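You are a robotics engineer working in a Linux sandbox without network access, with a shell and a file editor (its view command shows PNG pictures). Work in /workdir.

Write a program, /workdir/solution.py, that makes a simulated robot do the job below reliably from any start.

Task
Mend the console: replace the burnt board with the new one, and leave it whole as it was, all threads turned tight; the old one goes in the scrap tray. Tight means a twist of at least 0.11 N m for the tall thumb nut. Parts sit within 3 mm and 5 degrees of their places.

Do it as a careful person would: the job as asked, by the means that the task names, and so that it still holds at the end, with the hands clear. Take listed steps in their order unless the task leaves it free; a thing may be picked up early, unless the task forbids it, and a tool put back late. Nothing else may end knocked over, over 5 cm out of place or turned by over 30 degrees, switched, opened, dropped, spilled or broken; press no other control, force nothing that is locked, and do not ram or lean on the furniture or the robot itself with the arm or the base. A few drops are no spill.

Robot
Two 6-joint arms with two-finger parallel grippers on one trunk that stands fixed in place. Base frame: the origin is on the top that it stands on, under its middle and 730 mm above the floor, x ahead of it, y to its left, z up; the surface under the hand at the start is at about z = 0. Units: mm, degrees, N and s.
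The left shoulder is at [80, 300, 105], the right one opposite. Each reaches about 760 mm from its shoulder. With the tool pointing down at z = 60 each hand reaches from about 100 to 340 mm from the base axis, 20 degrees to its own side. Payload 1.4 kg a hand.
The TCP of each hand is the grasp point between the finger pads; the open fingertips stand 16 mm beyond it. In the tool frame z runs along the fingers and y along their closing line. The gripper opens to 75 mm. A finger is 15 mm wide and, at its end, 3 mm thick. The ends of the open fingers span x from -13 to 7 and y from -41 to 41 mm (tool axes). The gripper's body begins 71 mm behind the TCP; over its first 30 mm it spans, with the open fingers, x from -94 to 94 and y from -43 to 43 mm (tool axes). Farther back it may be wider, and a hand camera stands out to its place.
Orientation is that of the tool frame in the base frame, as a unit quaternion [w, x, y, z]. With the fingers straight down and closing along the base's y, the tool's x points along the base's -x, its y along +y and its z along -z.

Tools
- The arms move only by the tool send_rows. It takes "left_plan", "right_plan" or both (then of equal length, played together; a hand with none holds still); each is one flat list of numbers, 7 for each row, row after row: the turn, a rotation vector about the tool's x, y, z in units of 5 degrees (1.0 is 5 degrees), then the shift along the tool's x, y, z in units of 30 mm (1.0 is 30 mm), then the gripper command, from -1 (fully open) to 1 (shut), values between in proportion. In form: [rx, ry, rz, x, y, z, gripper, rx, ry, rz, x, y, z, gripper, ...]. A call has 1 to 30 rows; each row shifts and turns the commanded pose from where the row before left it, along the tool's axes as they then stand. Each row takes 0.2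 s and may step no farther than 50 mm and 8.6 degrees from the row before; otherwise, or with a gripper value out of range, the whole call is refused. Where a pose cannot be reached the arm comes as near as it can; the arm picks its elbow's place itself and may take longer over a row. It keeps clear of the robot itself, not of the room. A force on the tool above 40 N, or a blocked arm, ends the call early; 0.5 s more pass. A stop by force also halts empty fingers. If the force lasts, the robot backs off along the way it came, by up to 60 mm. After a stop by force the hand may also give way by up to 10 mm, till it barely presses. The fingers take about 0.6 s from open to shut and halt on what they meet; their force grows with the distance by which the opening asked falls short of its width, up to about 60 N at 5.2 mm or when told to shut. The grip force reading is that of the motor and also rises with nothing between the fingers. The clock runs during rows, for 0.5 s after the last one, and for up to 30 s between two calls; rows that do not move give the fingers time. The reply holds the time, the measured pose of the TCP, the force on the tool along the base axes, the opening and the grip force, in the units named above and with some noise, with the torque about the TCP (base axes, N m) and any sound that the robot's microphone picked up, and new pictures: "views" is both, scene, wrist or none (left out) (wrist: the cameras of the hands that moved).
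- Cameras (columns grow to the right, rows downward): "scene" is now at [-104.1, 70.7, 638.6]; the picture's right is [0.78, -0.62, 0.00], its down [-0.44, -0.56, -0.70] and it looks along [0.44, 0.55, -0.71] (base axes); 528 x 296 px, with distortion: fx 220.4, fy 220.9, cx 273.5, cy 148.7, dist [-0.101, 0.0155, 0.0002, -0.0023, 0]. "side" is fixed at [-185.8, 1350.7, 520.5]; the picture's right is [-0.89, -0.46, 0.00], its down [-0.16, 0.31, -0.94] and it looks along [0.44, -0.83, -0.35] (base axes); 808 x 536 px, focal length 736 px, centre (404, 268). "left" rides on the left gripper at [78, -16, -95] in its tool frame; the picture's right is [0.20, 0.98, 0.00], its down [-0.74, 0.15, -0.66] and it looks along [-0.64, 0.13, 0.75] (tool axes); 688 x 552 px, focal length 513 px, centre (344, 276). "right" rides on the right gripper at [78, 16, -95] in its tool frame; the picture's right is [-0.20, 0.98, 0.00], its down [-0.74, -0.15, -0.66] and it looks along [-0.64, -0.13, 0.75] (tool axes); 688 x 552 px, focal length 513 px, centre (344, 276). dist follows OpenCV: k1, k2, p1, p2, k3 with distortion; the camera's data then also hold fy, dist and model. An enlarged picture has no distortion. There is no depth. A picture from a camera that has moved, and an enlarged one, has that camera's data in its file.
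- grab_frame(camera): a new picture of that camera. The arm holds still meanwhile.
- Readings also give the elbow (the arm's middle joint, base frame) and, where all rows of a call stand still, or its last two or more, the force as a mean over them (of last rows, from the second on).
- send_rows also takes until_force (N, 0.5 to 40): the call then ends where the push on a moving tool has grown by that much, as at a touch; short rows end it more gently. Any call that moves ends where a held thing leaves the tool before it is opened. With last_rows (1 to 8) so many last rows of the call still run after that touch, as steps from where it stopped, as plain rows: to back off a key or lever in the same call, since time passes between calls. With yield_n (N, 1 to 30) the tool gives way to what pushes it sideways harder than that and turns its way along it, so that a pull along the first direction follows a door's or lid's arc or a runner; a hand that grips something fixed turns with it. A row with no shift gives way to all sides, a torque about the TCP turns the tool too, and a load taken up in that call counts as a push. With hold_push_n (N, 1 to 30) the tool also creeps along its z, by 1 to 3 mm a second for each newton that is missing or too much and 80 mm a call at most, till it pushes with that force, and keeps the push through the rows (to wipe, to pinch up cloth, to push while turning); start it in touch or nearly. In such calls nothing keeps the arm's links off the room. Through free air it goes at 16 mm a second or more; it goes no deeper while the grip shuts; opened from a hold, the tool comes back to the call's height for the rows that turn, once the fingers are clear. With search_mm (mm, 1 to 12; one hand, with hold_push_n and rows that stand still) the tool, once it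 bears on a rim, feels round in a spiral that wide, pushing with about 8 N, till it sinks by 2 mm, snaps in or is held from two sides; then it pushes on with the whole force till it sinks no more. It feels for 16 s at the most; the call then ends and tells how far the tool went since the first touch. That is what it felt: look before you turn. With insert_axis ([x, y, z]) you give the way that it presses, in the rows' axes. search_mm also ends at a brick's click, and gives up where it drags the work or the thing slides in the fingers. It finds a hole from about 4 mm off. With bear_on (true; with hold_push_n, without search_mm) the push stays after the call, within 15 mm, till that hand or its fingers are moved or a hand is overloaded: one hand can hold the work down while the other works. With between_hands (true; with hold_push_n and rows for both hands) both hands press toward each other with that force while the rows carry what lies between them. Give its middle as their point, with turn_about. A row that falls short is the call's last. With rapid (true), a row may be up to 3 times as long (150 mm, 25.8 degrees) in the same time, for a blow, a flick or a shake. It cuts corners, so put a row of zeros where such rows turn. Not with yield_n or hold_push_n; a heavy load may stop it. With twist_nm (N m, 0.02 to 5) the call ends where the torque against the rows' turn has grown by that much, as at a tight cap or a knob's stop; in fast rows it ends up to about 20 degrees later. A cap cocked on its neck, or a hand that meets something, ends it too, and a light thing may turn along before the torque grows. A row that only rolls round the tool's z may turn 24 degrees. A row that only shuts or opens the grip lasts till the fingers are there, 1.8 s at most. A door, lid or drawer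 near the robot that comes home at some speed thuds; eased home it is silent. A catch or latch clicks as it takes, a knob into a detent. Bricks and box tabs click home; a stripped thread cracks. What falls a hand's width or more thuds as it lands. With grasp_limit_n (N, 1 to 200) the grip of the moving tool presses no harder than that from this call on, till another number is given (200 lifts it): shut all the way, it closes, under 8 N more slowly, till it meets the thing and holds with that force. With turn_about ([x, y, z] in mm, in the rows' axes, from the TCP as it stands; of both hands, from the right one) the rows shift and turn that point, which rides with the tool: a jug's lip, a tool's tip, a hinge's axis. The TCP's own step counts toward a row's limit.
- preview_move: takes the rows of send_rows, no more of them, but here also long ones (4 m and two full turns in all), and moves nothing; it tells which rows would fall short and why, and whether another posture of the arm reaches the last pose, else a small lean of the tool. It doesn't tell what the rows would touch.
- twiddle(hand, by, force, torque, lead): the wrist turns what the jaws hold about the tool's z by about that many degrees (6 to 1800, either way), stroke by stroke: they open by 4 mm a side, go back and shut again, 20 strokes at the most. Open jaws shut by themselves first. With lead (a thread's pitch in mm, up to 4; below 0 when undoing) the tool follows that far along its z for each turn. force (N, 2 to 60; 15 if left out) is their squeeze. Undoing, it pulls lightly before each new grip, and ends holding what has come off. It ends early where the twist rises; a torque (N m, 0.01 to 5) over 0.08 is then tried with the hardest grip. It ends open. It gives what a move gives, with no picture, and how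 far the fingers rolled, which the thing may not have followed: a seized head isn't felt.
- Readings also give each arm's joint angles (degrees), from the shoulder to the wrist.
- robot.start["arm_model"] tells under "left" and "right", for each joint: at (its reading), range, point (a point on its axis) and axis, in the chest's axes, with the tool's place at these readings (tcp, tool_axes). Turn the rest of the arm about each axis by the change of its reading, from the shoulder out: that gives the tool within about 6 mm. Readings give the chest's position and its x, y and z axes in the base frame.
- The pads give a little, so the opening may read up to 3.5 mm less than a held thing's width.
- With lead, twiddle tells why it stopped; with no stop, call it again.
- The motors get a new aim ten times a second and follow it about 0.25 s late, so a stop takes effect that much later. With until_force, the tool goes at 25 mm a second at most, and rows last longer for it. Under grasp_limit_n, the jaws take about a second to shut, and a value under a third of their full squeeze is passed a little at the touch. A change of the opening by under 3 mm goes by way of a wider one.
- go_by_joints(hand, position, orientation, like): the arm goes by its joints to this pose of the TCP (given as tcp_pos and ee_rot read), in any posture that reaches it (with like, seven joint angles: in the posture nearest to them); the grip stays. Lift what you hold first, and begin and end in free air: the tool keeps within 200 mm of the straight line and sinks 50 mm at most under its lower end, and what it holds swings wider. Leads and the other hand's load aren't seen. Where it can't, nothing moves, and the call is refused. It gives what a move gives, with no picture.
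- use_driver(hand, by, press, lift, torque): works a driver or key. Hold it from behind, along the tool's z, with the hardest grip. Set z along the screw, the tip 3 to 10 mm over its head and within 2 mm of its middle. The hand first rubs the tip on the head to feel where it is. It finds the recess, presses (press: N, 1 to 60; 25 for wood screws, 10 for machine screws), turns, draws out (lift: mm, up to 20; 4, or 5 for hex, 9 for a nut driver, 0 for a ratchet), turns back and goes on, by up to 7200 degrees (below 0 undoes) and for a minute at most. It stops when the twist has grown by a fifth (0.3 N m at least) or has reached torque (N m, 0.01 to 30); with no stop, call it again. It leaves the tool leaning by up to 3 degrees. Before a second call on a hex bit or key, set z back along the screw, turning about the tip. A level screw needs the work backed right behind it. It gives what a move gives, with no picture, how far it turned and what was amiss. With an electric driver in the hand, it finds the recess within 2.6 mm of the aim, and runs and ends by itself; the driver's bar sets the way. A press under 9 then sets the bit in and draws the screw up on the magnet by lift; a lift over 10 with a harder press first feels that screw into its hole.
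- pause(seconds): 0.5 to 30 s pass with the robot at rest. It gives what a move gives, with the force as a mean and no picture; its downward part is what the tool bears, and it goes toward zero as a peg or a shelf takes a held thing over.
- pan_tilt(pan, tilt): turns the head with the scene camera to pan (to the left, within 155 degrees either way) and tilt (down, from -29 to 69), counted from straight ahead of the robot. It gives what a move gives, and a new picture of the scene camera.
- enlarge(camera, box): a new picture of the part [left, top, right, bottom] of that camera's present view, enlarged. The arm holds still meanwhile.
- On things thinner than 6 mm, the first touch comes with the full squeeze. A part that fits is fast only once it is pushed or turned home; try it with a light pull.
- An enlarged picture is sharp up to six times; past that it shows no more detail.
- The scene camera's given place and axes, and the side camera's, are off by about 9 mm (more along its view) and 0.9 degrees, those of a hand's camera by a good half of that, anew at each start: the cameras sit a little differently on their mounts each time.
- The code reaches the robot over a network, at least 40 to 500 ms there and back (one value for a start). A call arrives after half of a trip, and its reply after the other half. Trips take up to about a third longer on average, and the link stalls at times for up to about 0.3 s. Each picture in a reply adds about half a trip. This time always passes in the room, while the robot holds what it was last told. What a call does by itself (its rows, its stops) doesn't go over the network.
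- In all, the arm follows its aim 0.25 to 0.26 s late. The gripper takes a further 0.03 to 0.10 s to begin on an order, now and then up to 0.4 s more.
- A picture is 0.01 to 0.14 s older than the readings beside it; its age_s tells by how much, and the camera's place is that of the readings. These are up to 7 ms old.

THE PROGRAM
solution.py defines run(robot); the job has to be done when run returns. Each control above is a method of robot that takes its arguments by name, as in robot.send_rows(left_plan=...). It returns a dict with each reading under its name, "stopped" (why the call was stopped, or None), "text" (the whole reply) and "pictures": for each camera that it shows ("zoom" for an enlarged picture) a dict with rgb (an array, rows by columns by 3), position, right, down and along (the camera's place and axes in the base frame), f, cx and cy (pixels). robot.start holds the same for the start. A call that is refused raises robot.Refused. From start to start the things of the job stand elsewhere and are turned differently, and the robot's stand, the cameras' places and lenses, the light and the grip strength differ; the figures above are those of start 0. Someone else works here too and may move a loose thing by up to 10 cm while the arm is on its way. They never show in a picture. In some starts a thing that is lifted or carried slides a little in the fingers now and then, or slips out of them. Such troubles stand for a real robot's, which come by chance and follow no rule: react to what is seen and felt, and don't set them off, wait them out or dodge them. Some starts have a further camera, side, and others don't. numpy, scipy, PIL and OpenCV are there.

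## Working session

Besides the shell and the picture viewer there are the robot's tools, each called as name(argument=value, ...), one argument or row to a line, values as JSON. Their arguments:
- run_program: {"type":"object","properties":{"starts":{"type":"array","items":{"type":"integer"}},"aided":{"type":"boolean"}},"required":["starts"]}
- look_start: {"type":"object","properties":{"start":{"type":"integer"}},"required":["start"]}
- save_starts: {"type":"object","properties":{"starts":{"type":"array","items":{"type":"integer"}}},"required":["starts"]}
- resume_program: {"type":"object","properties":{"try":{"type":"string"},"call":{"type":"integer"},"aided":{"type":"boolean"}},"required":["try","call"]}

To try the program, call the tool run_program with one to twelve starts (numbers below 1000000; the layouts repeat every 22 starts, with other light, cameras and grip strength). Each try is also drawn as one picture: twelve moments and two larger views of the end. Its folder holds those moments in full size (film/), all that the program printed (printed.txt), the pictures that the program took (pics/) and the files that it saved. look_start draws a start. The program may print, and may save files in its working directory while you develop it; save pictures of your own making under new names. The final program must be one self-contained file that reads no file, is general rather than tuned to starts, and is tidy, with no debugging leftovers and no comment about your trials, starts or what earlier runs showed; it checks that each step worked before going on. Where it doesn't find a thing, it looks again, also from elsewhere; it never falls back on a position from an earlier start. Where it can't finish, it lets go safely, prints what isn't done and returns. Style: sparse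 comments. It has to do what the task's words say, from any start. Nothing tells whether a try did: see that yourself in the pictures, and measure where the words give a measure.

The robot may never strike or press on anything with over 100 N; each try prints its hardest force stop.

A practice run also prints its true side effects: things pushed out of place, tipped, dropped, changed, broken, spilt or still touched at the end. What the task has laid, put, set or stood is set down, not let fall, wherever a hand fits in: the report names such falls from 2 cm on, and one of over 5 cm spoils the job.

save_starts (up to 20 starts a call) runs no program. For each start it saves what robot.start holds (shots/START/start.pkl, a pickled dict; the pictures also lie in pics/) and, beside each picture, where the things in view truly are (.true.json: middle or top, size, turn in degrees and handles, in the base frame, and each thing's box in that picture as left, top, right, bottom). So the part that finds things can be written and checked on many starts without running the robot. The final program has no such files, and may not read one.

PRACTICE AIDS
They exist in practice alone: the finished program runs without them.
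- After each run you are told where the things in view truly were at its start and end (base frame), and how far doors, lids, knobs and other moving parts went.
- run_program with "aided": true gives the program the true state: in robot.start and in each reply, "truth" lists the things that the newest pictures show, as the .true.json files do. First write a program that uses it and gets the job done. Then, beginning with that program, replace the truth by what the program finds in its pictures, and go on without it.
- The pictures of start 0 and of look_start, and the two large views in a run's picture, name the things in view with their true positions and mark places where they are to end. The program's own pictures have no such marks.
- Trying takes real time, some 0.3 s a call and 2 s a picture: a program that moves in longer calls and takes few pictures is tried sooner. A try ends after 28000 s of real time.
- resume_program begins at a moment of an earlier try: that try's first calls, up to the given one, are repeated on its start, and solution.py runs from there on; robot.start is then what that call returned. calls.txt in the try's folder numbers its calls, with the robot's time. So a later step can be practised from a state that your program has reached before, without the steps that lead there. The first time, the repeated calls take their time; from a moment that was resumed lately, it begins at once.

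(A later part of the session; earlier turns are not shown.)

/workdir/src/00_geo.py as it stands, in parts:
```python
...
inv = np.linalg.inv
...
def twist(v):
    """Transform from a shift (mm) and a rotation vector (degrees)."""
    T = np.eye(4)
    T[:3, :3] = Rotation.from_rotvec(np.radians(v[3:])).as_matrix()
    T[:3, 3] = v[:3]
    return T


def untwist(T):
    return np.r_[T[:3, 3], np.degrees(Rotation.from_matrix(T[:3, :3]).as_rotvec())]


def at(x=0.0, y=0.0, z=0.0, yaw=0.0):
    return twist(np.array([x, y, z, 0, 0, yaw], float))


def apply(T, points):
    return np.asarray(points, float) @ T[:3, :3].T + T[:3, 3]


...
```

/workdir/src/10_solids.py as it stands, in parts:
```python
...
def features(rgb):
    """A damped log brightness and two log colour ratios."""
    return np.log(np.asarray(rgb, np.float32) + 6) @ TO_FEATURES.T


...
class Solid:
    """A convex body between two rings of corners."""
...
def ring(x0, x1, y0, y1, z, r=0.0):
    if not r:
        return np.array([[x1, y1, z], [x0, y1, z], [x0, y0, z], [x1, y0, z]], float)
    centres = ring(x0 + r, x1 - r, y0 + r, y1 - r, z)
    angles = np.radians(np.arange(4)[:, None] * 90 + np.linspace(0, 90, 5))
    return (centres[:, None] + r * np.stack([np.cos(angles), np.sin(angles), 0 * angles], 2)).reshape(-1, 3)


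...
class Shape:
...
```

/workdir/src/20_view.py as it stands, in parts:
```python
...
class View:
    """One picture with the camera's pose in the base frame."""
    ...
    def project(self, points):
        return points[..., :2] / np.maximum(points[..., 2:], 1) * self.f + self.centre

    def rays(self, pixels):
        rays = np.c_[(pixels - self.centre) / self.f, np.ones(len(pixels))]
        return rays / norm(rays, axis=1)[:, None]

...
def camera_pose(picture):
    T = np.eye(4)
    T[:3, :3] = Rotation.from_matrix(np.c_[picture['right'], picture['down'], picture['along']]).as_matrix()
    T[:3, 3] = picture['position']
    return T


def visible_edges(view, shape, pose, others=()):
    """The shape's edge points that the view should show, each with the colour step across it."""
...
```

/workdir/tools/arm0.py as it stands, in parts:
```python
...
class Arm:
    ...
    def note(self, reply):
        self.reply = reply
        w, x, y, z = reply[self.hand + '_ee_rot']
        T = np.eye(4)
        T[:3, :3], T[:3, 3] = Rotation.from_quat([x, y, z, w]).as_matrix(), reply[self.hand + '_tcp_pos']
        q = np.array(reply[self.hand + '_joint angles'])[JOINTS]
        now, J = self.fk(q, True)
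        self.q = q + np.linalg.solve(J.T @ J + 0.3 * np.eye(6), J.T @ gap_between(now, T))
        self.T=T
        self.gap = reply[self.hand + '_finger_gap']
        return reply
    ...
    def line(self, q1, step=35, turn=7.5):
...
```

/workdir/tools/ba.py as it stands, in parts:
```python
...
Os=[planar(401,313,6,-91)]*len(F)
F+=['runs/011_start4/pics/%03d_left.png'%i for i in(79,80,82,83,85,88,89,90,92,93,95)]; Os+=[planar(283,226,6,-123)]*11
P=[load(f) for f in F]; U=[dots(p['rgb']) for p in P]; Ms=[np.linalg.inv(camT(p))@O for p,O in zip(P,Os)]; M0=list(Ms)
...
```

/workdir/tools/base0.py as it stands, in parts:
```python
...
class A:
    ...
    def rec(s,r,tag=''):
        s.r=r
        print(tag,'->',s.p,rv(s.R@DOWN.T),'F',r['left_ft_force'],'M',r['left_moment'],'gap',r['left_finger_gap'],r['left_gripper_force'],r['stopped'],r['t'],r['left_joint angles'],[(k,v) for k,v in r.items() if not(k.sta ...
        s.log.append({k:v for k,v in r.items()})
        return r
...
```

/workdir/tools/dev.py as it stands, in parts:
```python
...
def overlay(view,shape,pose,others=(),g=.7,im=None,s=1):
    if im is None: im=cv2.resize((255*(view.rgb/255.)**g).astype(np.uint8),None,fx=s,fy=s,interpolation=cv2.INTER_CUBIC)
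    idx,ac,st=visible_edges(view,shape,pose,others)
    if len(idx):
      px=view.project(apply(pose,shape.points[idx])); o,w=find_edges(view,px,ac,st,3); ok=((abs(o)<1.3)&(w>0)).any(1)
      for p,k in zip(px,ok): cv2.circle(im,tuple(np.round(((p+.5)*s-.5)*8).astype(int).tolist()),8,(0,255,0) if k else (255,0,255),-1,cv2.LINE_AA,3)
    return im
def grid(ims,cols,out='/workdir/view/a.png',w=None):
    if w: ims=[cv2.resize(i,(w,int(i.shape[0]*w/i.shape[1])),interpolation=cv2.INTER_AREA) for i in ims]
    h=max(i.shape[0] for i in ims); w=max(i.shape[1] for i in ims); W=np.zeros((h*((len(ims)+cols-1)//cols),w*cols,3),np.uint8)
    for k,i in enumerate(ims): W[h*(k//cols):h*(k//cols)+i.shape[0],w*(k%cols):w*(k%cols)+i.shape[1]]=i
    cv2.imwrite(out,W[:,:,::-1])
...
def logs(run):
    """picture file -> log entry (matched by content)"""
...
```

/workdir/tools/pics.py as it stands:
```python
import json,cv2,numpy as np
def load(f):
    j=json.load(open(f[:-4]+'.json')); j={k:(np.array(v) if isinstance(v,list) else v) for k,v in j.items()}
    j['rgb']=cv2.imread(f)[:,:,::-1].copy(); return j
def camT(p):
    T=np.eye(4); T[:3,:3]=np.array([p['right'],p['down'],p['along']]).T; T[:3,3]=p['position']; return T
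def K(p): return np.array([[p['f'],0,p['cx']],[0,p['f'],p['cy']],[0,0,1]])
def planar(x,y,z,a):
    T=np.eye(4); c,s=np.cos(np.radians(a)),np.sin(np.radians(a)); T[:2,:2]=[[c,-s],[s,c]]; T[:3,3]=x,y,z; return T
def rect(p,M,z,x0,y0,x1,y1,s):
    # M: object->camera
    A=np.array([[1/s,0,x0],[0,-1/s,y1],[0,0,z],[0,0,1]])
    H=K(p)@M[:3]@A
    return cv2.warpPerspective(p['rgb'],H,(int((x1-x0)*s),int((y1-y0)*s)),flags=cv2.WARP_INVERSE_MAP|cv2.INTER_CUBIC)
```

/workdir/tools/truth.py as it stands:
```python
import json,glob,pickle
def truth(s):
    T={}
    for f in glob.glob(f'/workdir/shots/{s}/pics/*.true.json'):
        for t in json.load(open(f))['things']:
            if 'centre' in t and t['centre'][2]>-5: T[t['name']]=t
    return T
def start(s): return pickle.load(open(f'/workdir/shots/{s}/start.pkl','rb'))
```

View /workdir/view/a.png

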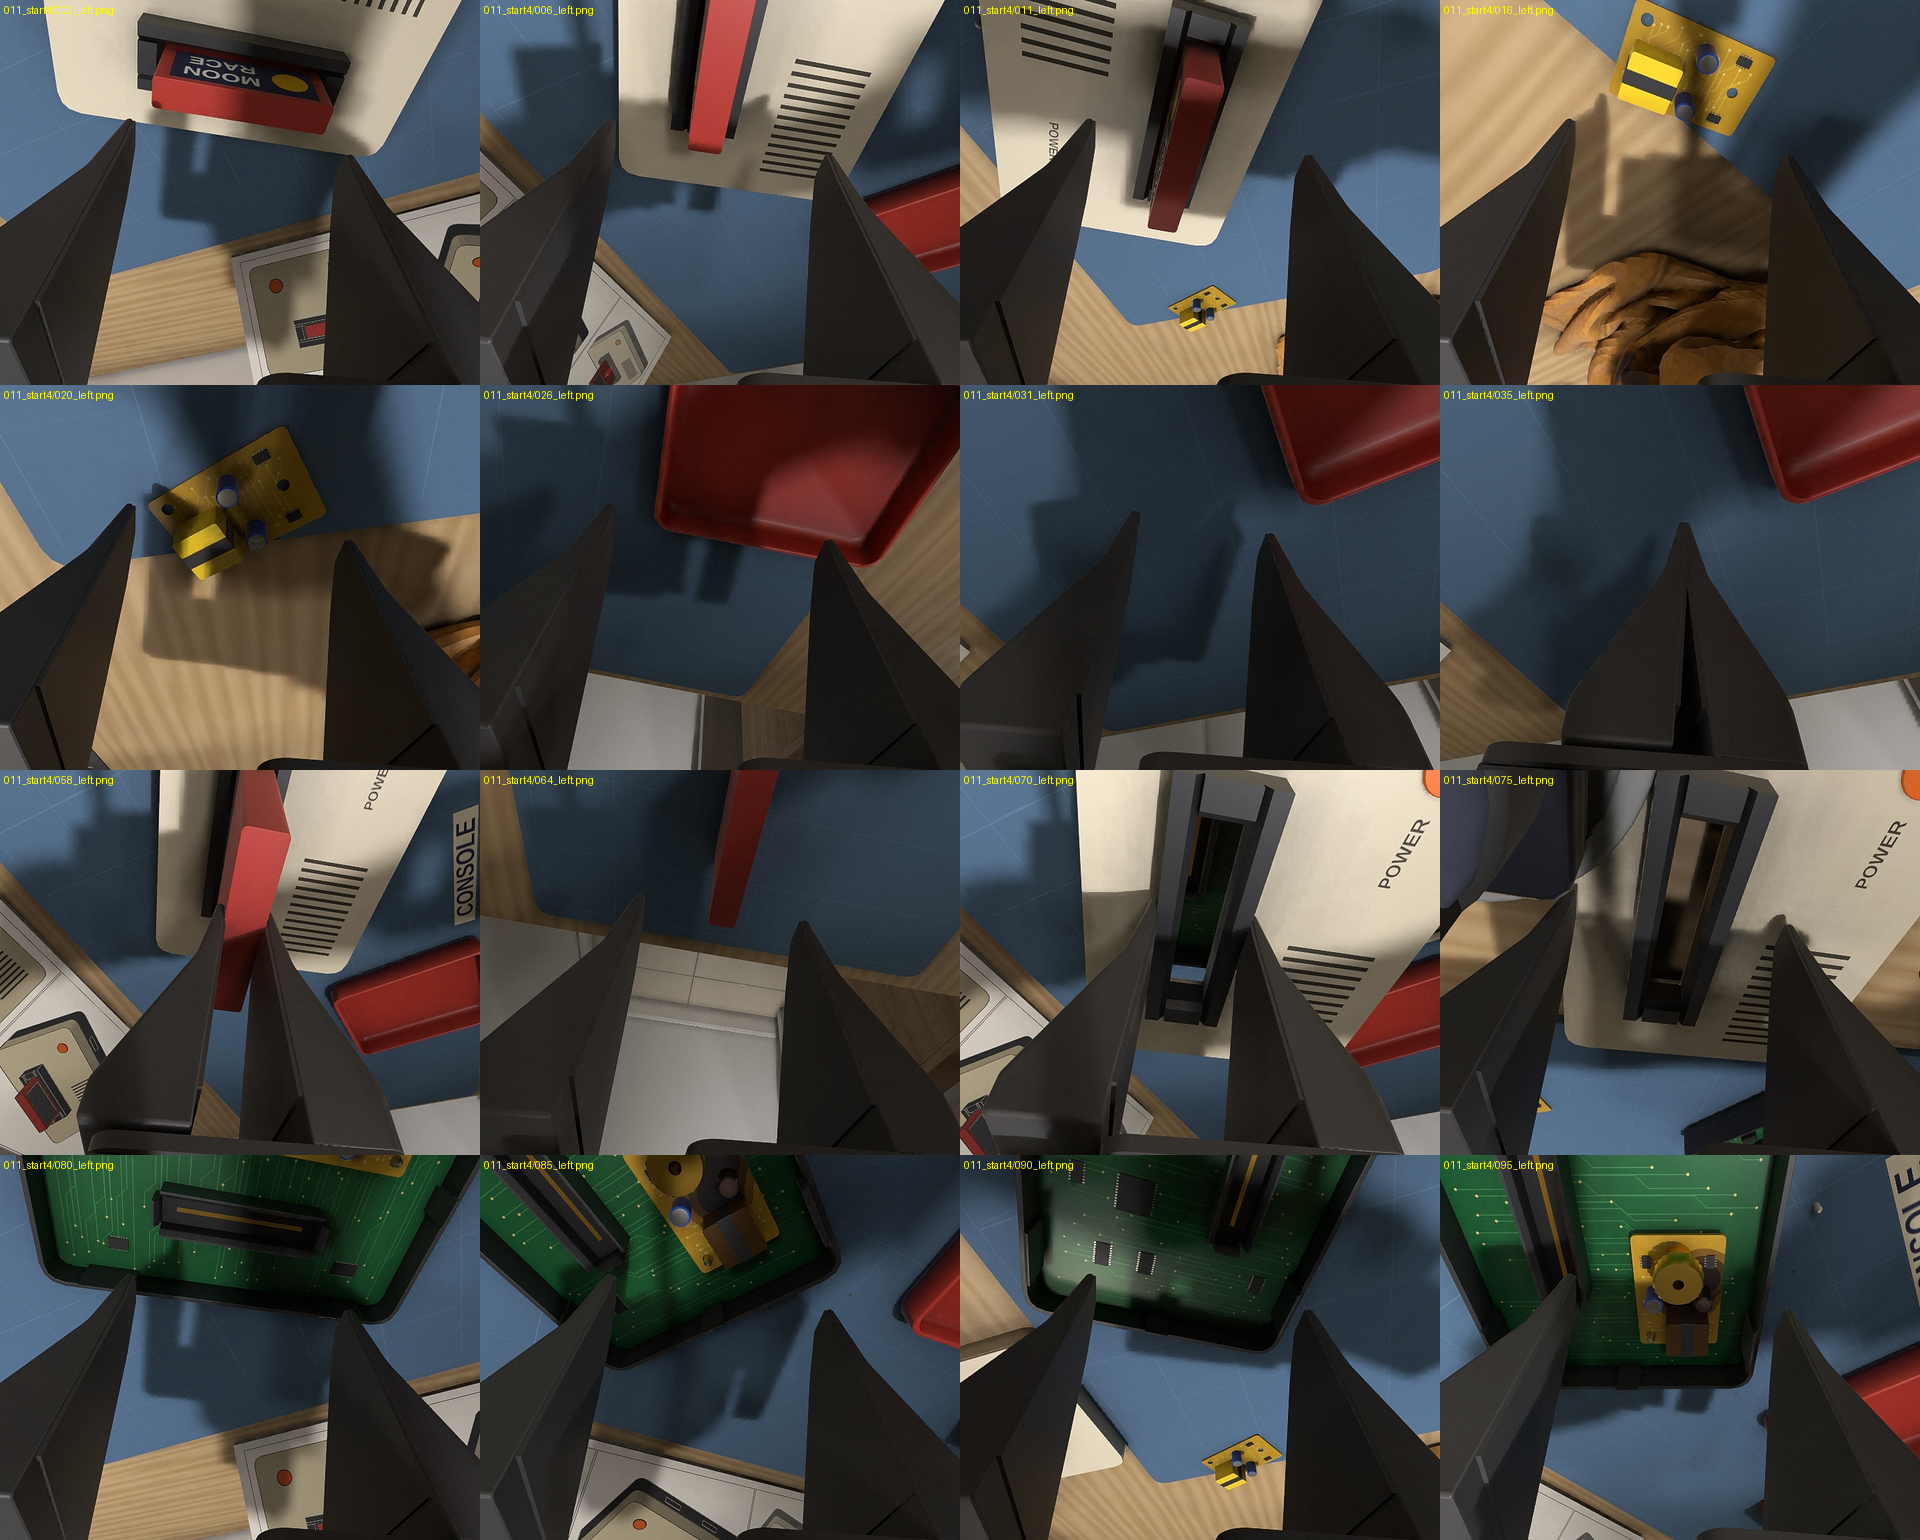

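```bash
cd /workdir; export OMP_NUM_THREADS=1; cat > /tmp/f0.py <<'E'
exec(open('/workdir/tools/dev.py').read())
L=logs('011_start4')
ims=[]
for n in ['031_left','035_left']:
    p=load(f'runs/011_start4/pics/{n}.png'); print(n,L[n]['left_finger_gap'])
    im=(255*np.clip(p['rgb']/140.,0,1)**.8).astype(np.uint8)[160:]
    im=cv2.resize(im,None,fx=2,fy=2,interpolation=cv2.INTER_CUBIC)
    for x in range(0,688,50): cv2.line(im,(2*x,0),(2*x,10),(255,255,0)); cv2.putText(im,str(x),(2*x,22),0,.4,(255,255,0))
    for y in range(200,552,50): cv2.line(im,(0,2*(y-160)),(10,2*(y-160)),(255,255,0)); cv2.putText(im,str(y),(12,2*(y-160)),0,.4,(255,255,0))
    ims.append(im)
grid(ims,1)
for n,l in L.items(): print(n,l[l['hand']+'_finger_gap'],end='; ')
E
python3 /tmp/f0.py
```

```text
031_left 45.0
035_left 0.0
002_left 75.0; 003_left 75.0; 005_left 75.0; 006_left 75.0; 008_left 75.0; 009_left 75.0; 011_left 75.0; 012_left 75.0; 015_left 75.0; 016_left 75.0; 017_left 75.0; 019_left 75.0; 020_left 75.0; 022_left 75.0; 025_left 75.0; 026_left 75.0; 029_left 75.0; 030_left 60.0; 031_left 45.0; 033_left 30.0; 034_left 15.0; 035_left 0.0; 040_right 75.0; 042_right 60.0; 043_right 45.0; 044_right 30.0; 045_right 15.0; 047_right 0.0; 055_left 49.6; 057_left 13.4; 058_left 13.2; 061_left 13.2; 063_left 55.3; 064_left 55.3; 067_left 55.3; 068_left 31.4; 070_left 31.4; 071_left 31.4; 074_left 31.4; 075_left 74.6; 076_left 74.6; 079_left 74.6; 080_left 74.6; 082_left 74.6; 083_left 74.6; 085_left 74.6; 088_left 74.6; 089_left 74.6; 090_left 74.6; 092_left 74.6; 093_left 74.6; 095_left 74.6; 
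```

View /workdir/view/a.png

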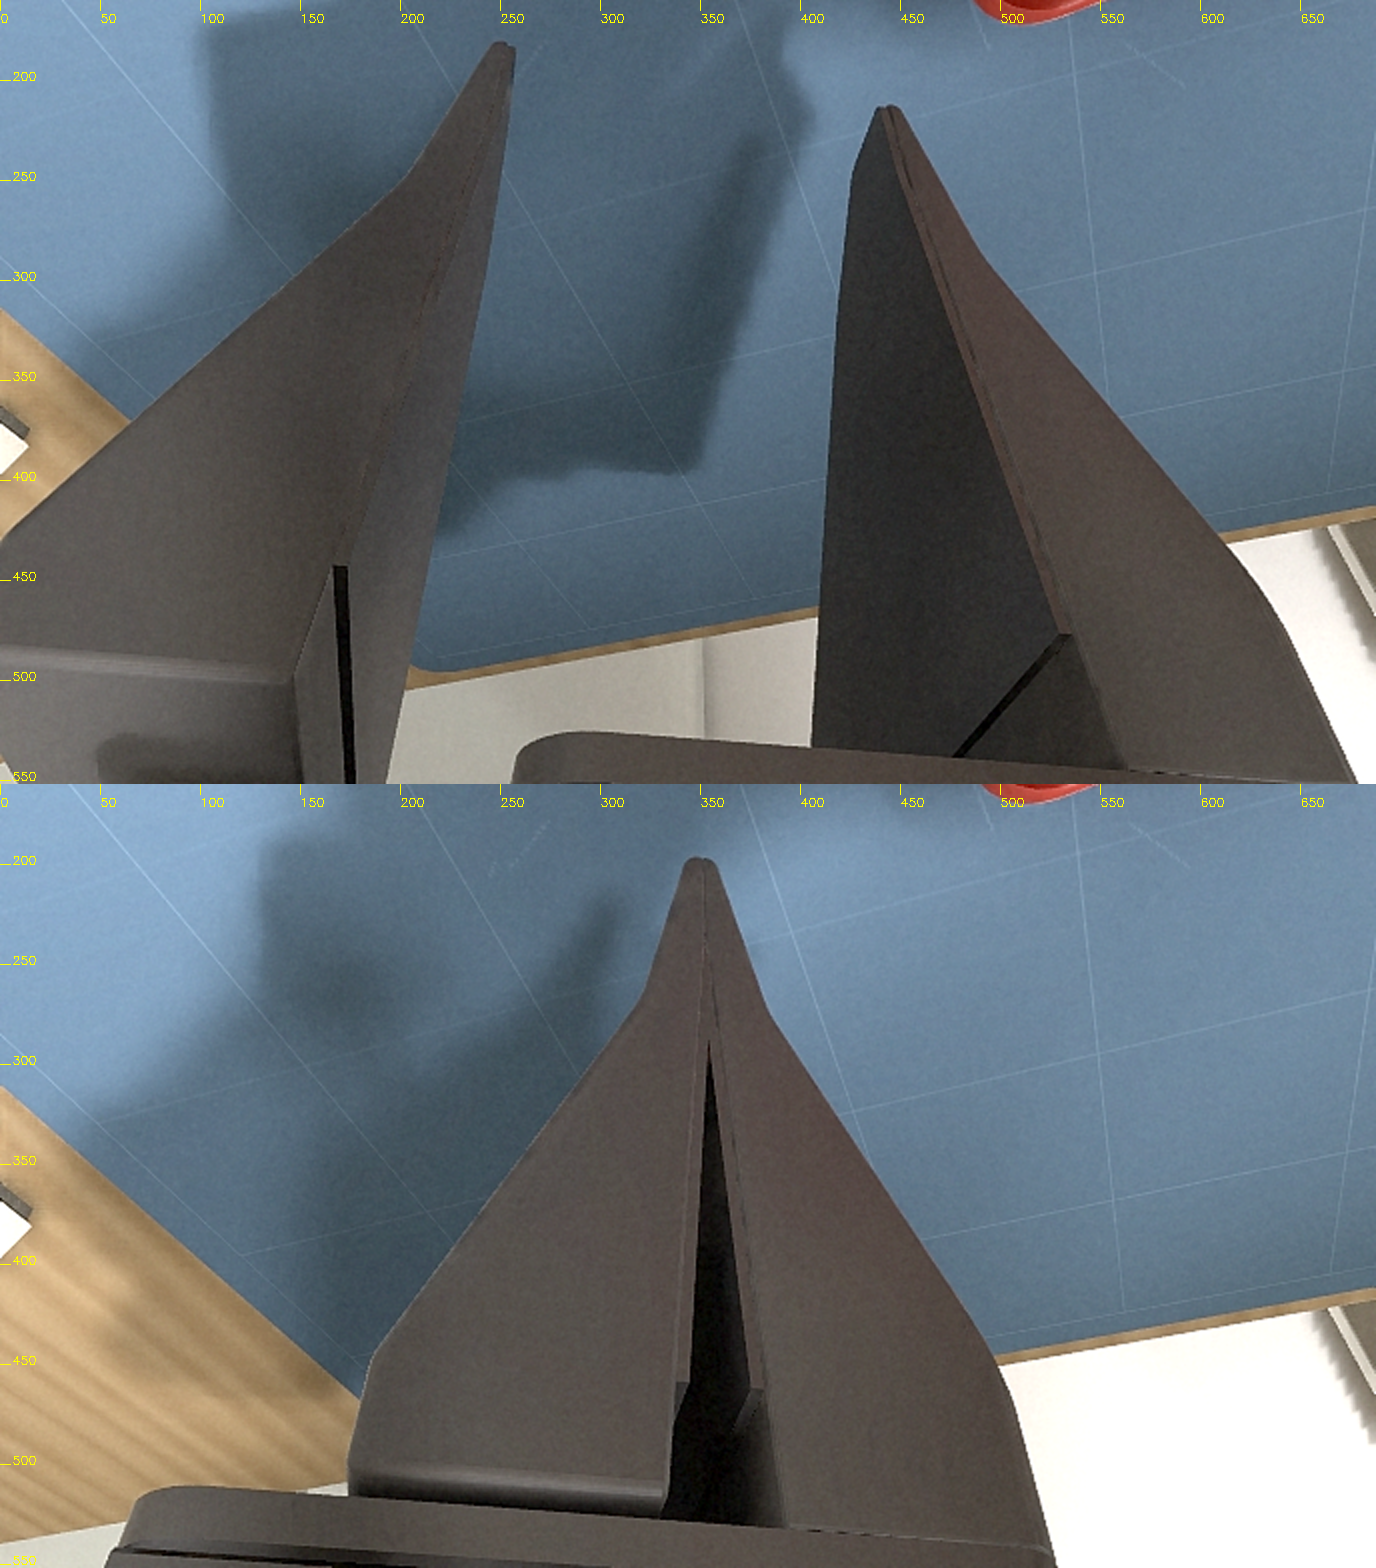

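```bash
cd /workdir; export OMP_NUM_THREADS=1; cat > /tmp/f1.py <<'E'
exec(open('/workdir/tools/dev.py').read())
L=logs('011_start4')
def toolT(l,h):
    w,x,y,z=l[h+'_ee_rot']; T=np.eye(4); T[:3,:3]=Rotation.from_quat([x,y,z,w]).as_matrix(); T[:3,3]=l[h+'_tcp_pos']; return T
for n in ['031_left','035_left','043_right','079_left']:
    p=load(f'runs/011_start4/pics/{n}.png'); M=inv(toolT(L[n],n[4:]))@camera_pose(p); print(n,untwist(M))
n='031_left';p=load(f'runs/011_start4/pics/{n}.png'); M=inv(toolT(L[n],n[4:]))@camera_pose(p); v=View(p)
for name,s,a,b in [('tip',-1,(251,181),(348,197)),('knee',-1,(203,247),(321,268)),('c2',-1,(0,433),(186,448)),('pad',-1,(170,443),(341,459)),('sh',-1,(147,497),(333,515)),
  ('tip',1,(444,212),(355,197)),('knee',1,(492,290),(385,276)),('c2',1,(634,460),(497,445)),('pad',1,(533,477),(378,462))]:
    ra,rb=v.rays(np.array([a,b],float))@M[:3,:3].T
    t=np.linalg.lstsq(np.c_[ra,-rb],np.array([0,s*22.5,0]),rcond=None); print(name,s,M[:3,3]+t[0][1]*rb,np.sqrt(t[1]))
E
python3 /tmp/f1.py
```

```text
031_left [ 78.98 -16.26 -94.43 -34.3  -28.07  74.7 ]
035_left [ 79.06 -15.92 -94.45 -34.25 -28.08  74.64]
043_right [ 77.34  16.31 -94.26 -29.47 -36.32  96.76]
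079_left [ 77.8  -16.94 -95.07 -34.41 -28.    74.72]
tip -1 [15.71 -2.3   7.77] [0.27]
knee -1 [ 15.42  -7.7  -18.81] [0.44]
c2 -1 [ 15.32 -24.09 -58.87] [0.57]
pad -1 [ 15.99  -3.66 -58.44] [0.31]
sh -1 [ 15.58  -4.56 -65.85] [0.06]
tip 1 [13.75 -0.14 11.49] [0.2]
knee 1 [ 14.94   5.25 -17.6 ] [0.59]
c2 1 [ 15.93  19.97 -53.45] [0.15]
pad 1 [ 16.71   1.29 -58.7 ] [0.25]
```

```bash
cd /workdir; export OMP_NUM_THREADS=1; cat > /tmp/f2.py <<'E'
exec(open('/workdir/tools/dev.py').read())
from truth import start
ims=[]
for s in range(8):
  for h in ['left','right']:
    p=start(s)['pictures'][h]
    im=(255*np.clip(p['rgb']/200.,0,1)**.7).astype(np.uint8)[100:330].copy()
    S=start(s); w,x,y,z=S[h+'_ee_rot']; T=np.eye(4); T[:3,:3]=Rotation.from_quat([x,y,z,w]).as_matrix(); T[:3,3]=S[h+'_tcp_pos']
    M=inv(T)@camera_pose(p); v=View(p); print(s,h,untwist(M),p['f'],p['cx'],p['cy'])
    for P in [(7,-39,16),(7,39,16),(-13,-37.5,16),(-13,37.5,16)]:
        u=v.project(apply(inv(M),np.array(P))); cv2.circle(im,(int(u[0]),int(u[1])-100),3,(255,0,0),-1)
    ims.append(im)
grid(ims,2)
E
python3 /tmp/f2.py
```

```text
0 left [ 77.16 -15.48 -94.68 -34.31 -28.06  74.78] 513.3 344.0 276.0
0 right [ 78.    15.48 -94.38 -29.53 -36.25  96.77] 513.3 344.0 276.0
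1 left [ 78.38 -16.48 -94.63 -34.27 -28.1   74.74] 513.3 344.0 276.0
1 right [ 78.91  16.93 -93.55 -29.46 -36.29  96.88] 513.3 344.0 276.0
2 left [ 78.7  -16.94 -93.77 -34.28 -27.9   74.79] 513.3 344.0 276.0
2 right [ 78.14  16.45 -94.46 -29.35 -36.14  96.79] 513.3 344.0 276.0
3 left [ 77.94 -17.12 -94.6  -34.28 -27.88  74.83] 513.3 344.0 276.0
3 right [ 78.18  17.01 -94.39 -29.44 -36.2   96.8 ] 513.3 344.0 276.0
4 left [ 78.69 -16.96 -95.01 -34.41 -28.01  74.62] 513.3 344.0 276.0
4 right [ 78.05  16.87 -94.23 -29.52 -36.37  96.84] 513.3 344.0 276.0
5 left [ 78.84 -15.72 -94.7  -34.3  -27.88  74.66] 513.3 344.0 276.0
5 right [ 77.36  16.18 -94.79 -29.46 -36.11  96.75] 513.3 344.0 276.0
6 left [ 77.71 -17.07 -94.66 -34.31 -27.97  74.78] 513.3 344.0 276.0
6 right [ 78.44  16.28 -94.51 -29.55 -36.24  96.85] 513.3 344.0 276.0
7 left [ 77.05 -16.43 -94.85 -34.32 -28.05  74.63] 513.3 344.0 276.0
7 right [ 78.23  15.93 -94.55 -29.45 -36.26  96.78] 513.3 344.0 276.0
```

View /workdir/view/a.png

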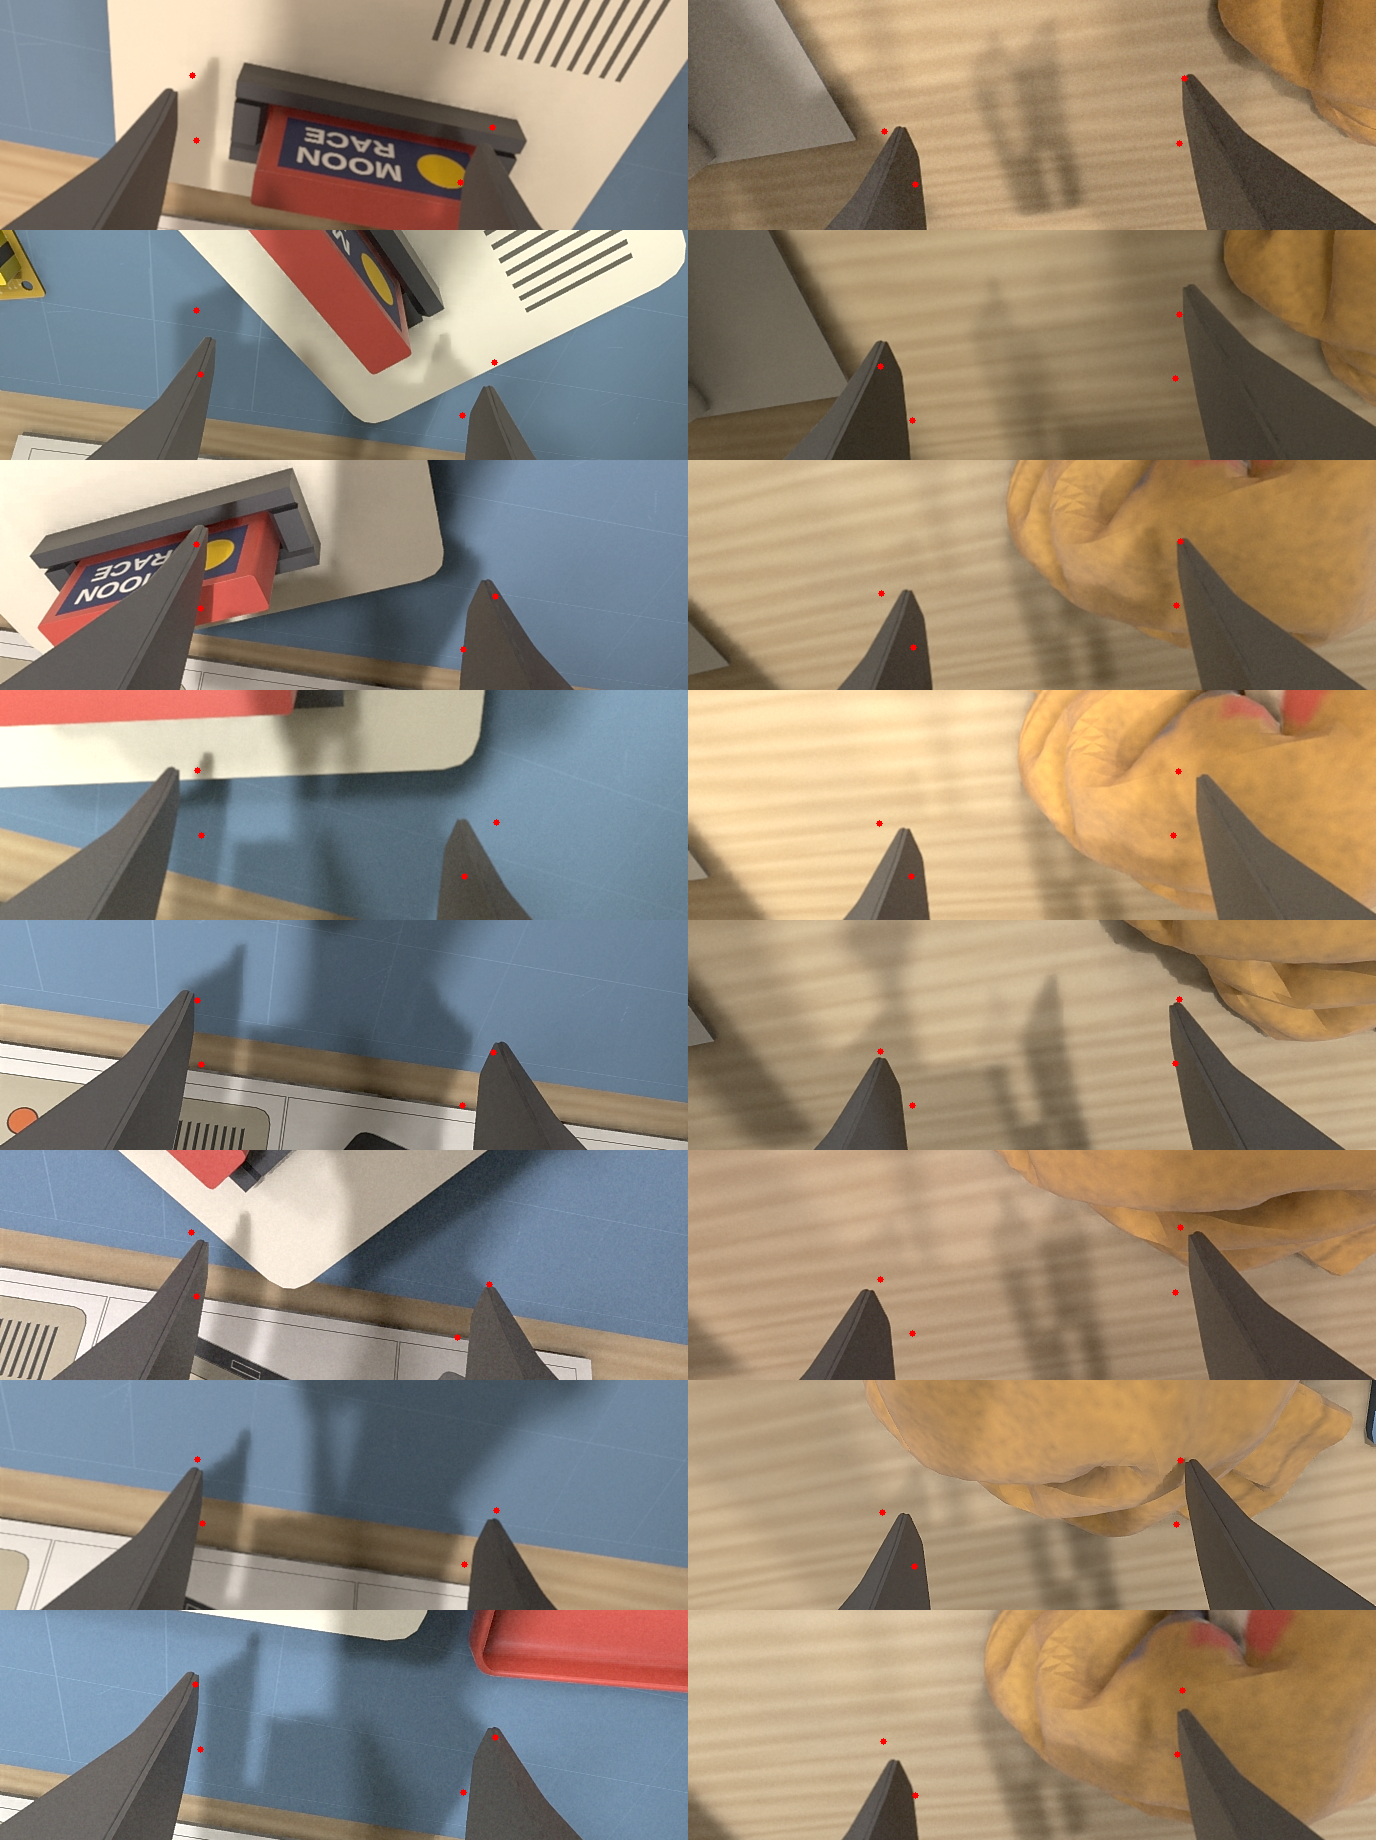

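```bash
cd /workdir; export OMP_NUM_THREADS=1; cat > /tmp/f3.py <<'E'
exec(open('/workdir/tools/dev.py').read())
from truth import start
import time
NOM={'left':twist(np.array([78.1,-16.4,-94.5,-34.31,-28.0,74.72])),'right':twist(np.array([78.1,16.4,-94.5,-29.46,-36.24,96.82]))}
par=dict(xf=7,b0=-3,b1=-13,b2=-38,b3=-45,z0=16,z1=-10,z2=-46,i0=0,i1=0.2,i2=2,o0=2.6,o1=6.5,o2=21.,o3=24,xf2=7)
def fingers(p,gap):
    S=[(p['z0'],p['b0'],p['xf'],p['i0'],p['o0']),(p['z1'],p['b1'],p['xf'],p['i1'],p['o1']),(p['z2'],p['b2'],p['xf'],p['i2'],p['o2'])]
    out=[]
    for s in (-1,1):
        R=[ring(b,f,s*(gap/2+i),s*(gap/2+o),z) for z,b,f,i,o in S]
        out+=[Solid(a,b,'dark') for a,b in zip(R,R[1:])]
    return out
def silhouette(view,shape,pose):
    idx,ac,st=visible_edges(view,shape,pose); k=shape.points[idx,2]>-44
    return idx[k],ac[k],st[k]
def coarse(view,gap,M):
    S=Shape(fingers(par,gap)); P=inv(M); idx,ac,st=silhouette(view,S,P)
    ac=ac*np.sign(-st[:,:1]) if 0 else ac
    g=cv2.GaussianBlur(view.features[...,0],(0,0),2.5); gx,gy=cv2.Sobel(g,-1,1,0)/8,cv2.Sobel(g,-1,0,1)/8
    sg=np.sign(st[:,0]); X=apply(P,S.points[idx])
    T=np.stack(np.meshgrid(np.arange(-12,12.1,.8),np.arange(-12,12.1,.8),np.arange(-18,18.1,1.5)),-1).reshape(-1,3)
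    u=np.clip(view.project(X[None]+T[:,None]),0,view.size-1).round().astype(int)
    sc=np.clip((gx[u[...,1],u[...,0]]*ac[:,0]+gy[u[...,1],u[...,0]]*ac[:,1])*sg,-.005,.015).mean(1)
    return at(*T[sc.argmax()])@P,sc.max()
if __name__=='__main__':
    G=[]
    for s in range(22):
        st=start(s)
        for h in ['left','right']: G.append((h,[(View(st['pictures'][h]),75.)]))
    for h,ns in (('left','029 030 031 033 034'),('right','040 042 043 044 045')):
        G.append((h,[(View(load(f'runs/011_start4/pics/{n}_{h}.png')),g) for n,g in zip(ns.split(),[75,60,45,30,15])]))
    P=[]
    for h,vs in G:
        p,sc=coarse(vs[0][0],75,NOM[h]); P.append(p); print(h,untwist(p@NOM[h]),round(sc,4))
    pickle.dump(P,open('/tmp/fP.pkl','wb'))
    grid([overlay(G[i][1][0][0],Shape(fingers(par,75)),P[i]) for i in (0,1,2,7,8,13)],3)
E
python3 /tmp/f3.py
```

```text
left [-4.8 -2.4  6.  -0.  -0.  -0. ] 0.0096
right [ 4.  -8.  16.5  0.  -0.   0. ] 0.0114
left [ 0.8  2.4 15.  -0.  -0.  -0. ] 0.0108
right [  2.4 -11.2  10.5   0.   -0.    0. ] 0.0091
left [ 0.  -9.6 18.  -0.  -0.  -0. ] 0.0086
right [ 4.  -4.8 16.5  0.  -0.   0. ] 0.0106
left [-8.  -6.4 15.  -0.  -0.  -0. ] 0.0106
right [ 6.4 -3.2 10.5  0.  -0.   0. ] 0.0109
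left [ 0.8 -4.  -1.5 -0.  -0.  -0. ] 0.0092
right [-0.8 -0.8  4.5  0.  -0.   0. ] 0.0112
left [ 0.8 -0.8  9.  -0.  -0.  -0. ] 0.0097
right [ 0.  -3.2 -1.5  0.  -0.   0. ] 0.0105
left [ 0.   0.8  4.5 -0.  -0.  -0. ] 0.01
right [ 5.6 -6.4 16.5  0.  -0.   0. ] 0.0117
left [ 0.  -4.8  0.  -0.  -0.  -0. ] 0.0101
right [ 2.4  0.  13.5  0.  -0.   0. ] 0.0115
left [-3.2 -4.   9.  -0.  -0.  -0. ] 0.0112
right [-1.6 -0.8  3.   0.  -0.   0. ] 0.0114
left [ 0.  -5.6  7.5 -0.  -0.  -0. ] 0.0102
right [ 0.  -0.8 18.   0.  -0.   0. ] 0.0112
left [-1.6 -4.   7.5 -0.  -0.  -0. ] 0.0111
right [-3.2 -1.6 18.   0.  -0.   0. ] 0.012
left [-2.4 -4.   7.5 -0.  -0.  -0. ] 0.0102
right [ 0.   0.8  9.   0.  -0.   0. ] 0.0123
left [ 0.   4.  -1.5 -0.  -0.  -0. ] 0.0105
right [-4.  -4.8 16.5  0.  -0.   0. ] 0.012
left [-3.2 -7.2 10.5 -0.  -0.  -0. ] 0.0097
right [ 3.2  0.  18.   0.  -0.   0. ] 0.0104
left [ 4.8 -8.   4.5 -0.  -0.  -0. ] 0.0087
right [-0.8 -8.   1.5  0.  -0.   0. ] 0.0092
left [ 1.6  0.8  4.5 -0.  -0.  -0. ] 0.0105
right [ 9.6 -4.8 15.   0.  -0.   0. ] 0.0117
left [-8.8 -4.   9.  -0.  -0.  -0. ] 0.0094
right [-2.4 -4.  15.   0.  -0.   0. ] 0.0116
left [ 0.8  0.  -6.  -0.  -0.  -0. ] 0.0099
right [ 1.6 -0.8 10.5  0.  -0.   0. ] 0.0108
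left [ 4.   3.2  1.5 -0.  -0.  -0. ] 0.0103
right [ 4.  -4.  16.5  0.  -0.   0. ] 0.0102
left [ 1.6 -1.6 15.  -0.  -0.  -0. ] 0.009
right [ 2.4 -3.2 13.5  0.  -0.   0. ] 0.0106
left [-4. -4.  0. -0. -0. -0.] 0.0094
right [-2.4 -2.4  7.5  0.  -0.   0. ] 0.0115
left [ 1.6 -9.6 10.5 -0.  -0.  -0. ] 0.0098
right [ 0. -4. 15.  0. -0.  0.] 0.0115
left [ 0.8 -4.  -1.5 -0.  -0.  -0. ] 0.0089
right [-0.8 -0.8  4.5  0.  -0.   0. ] 0.0096
```

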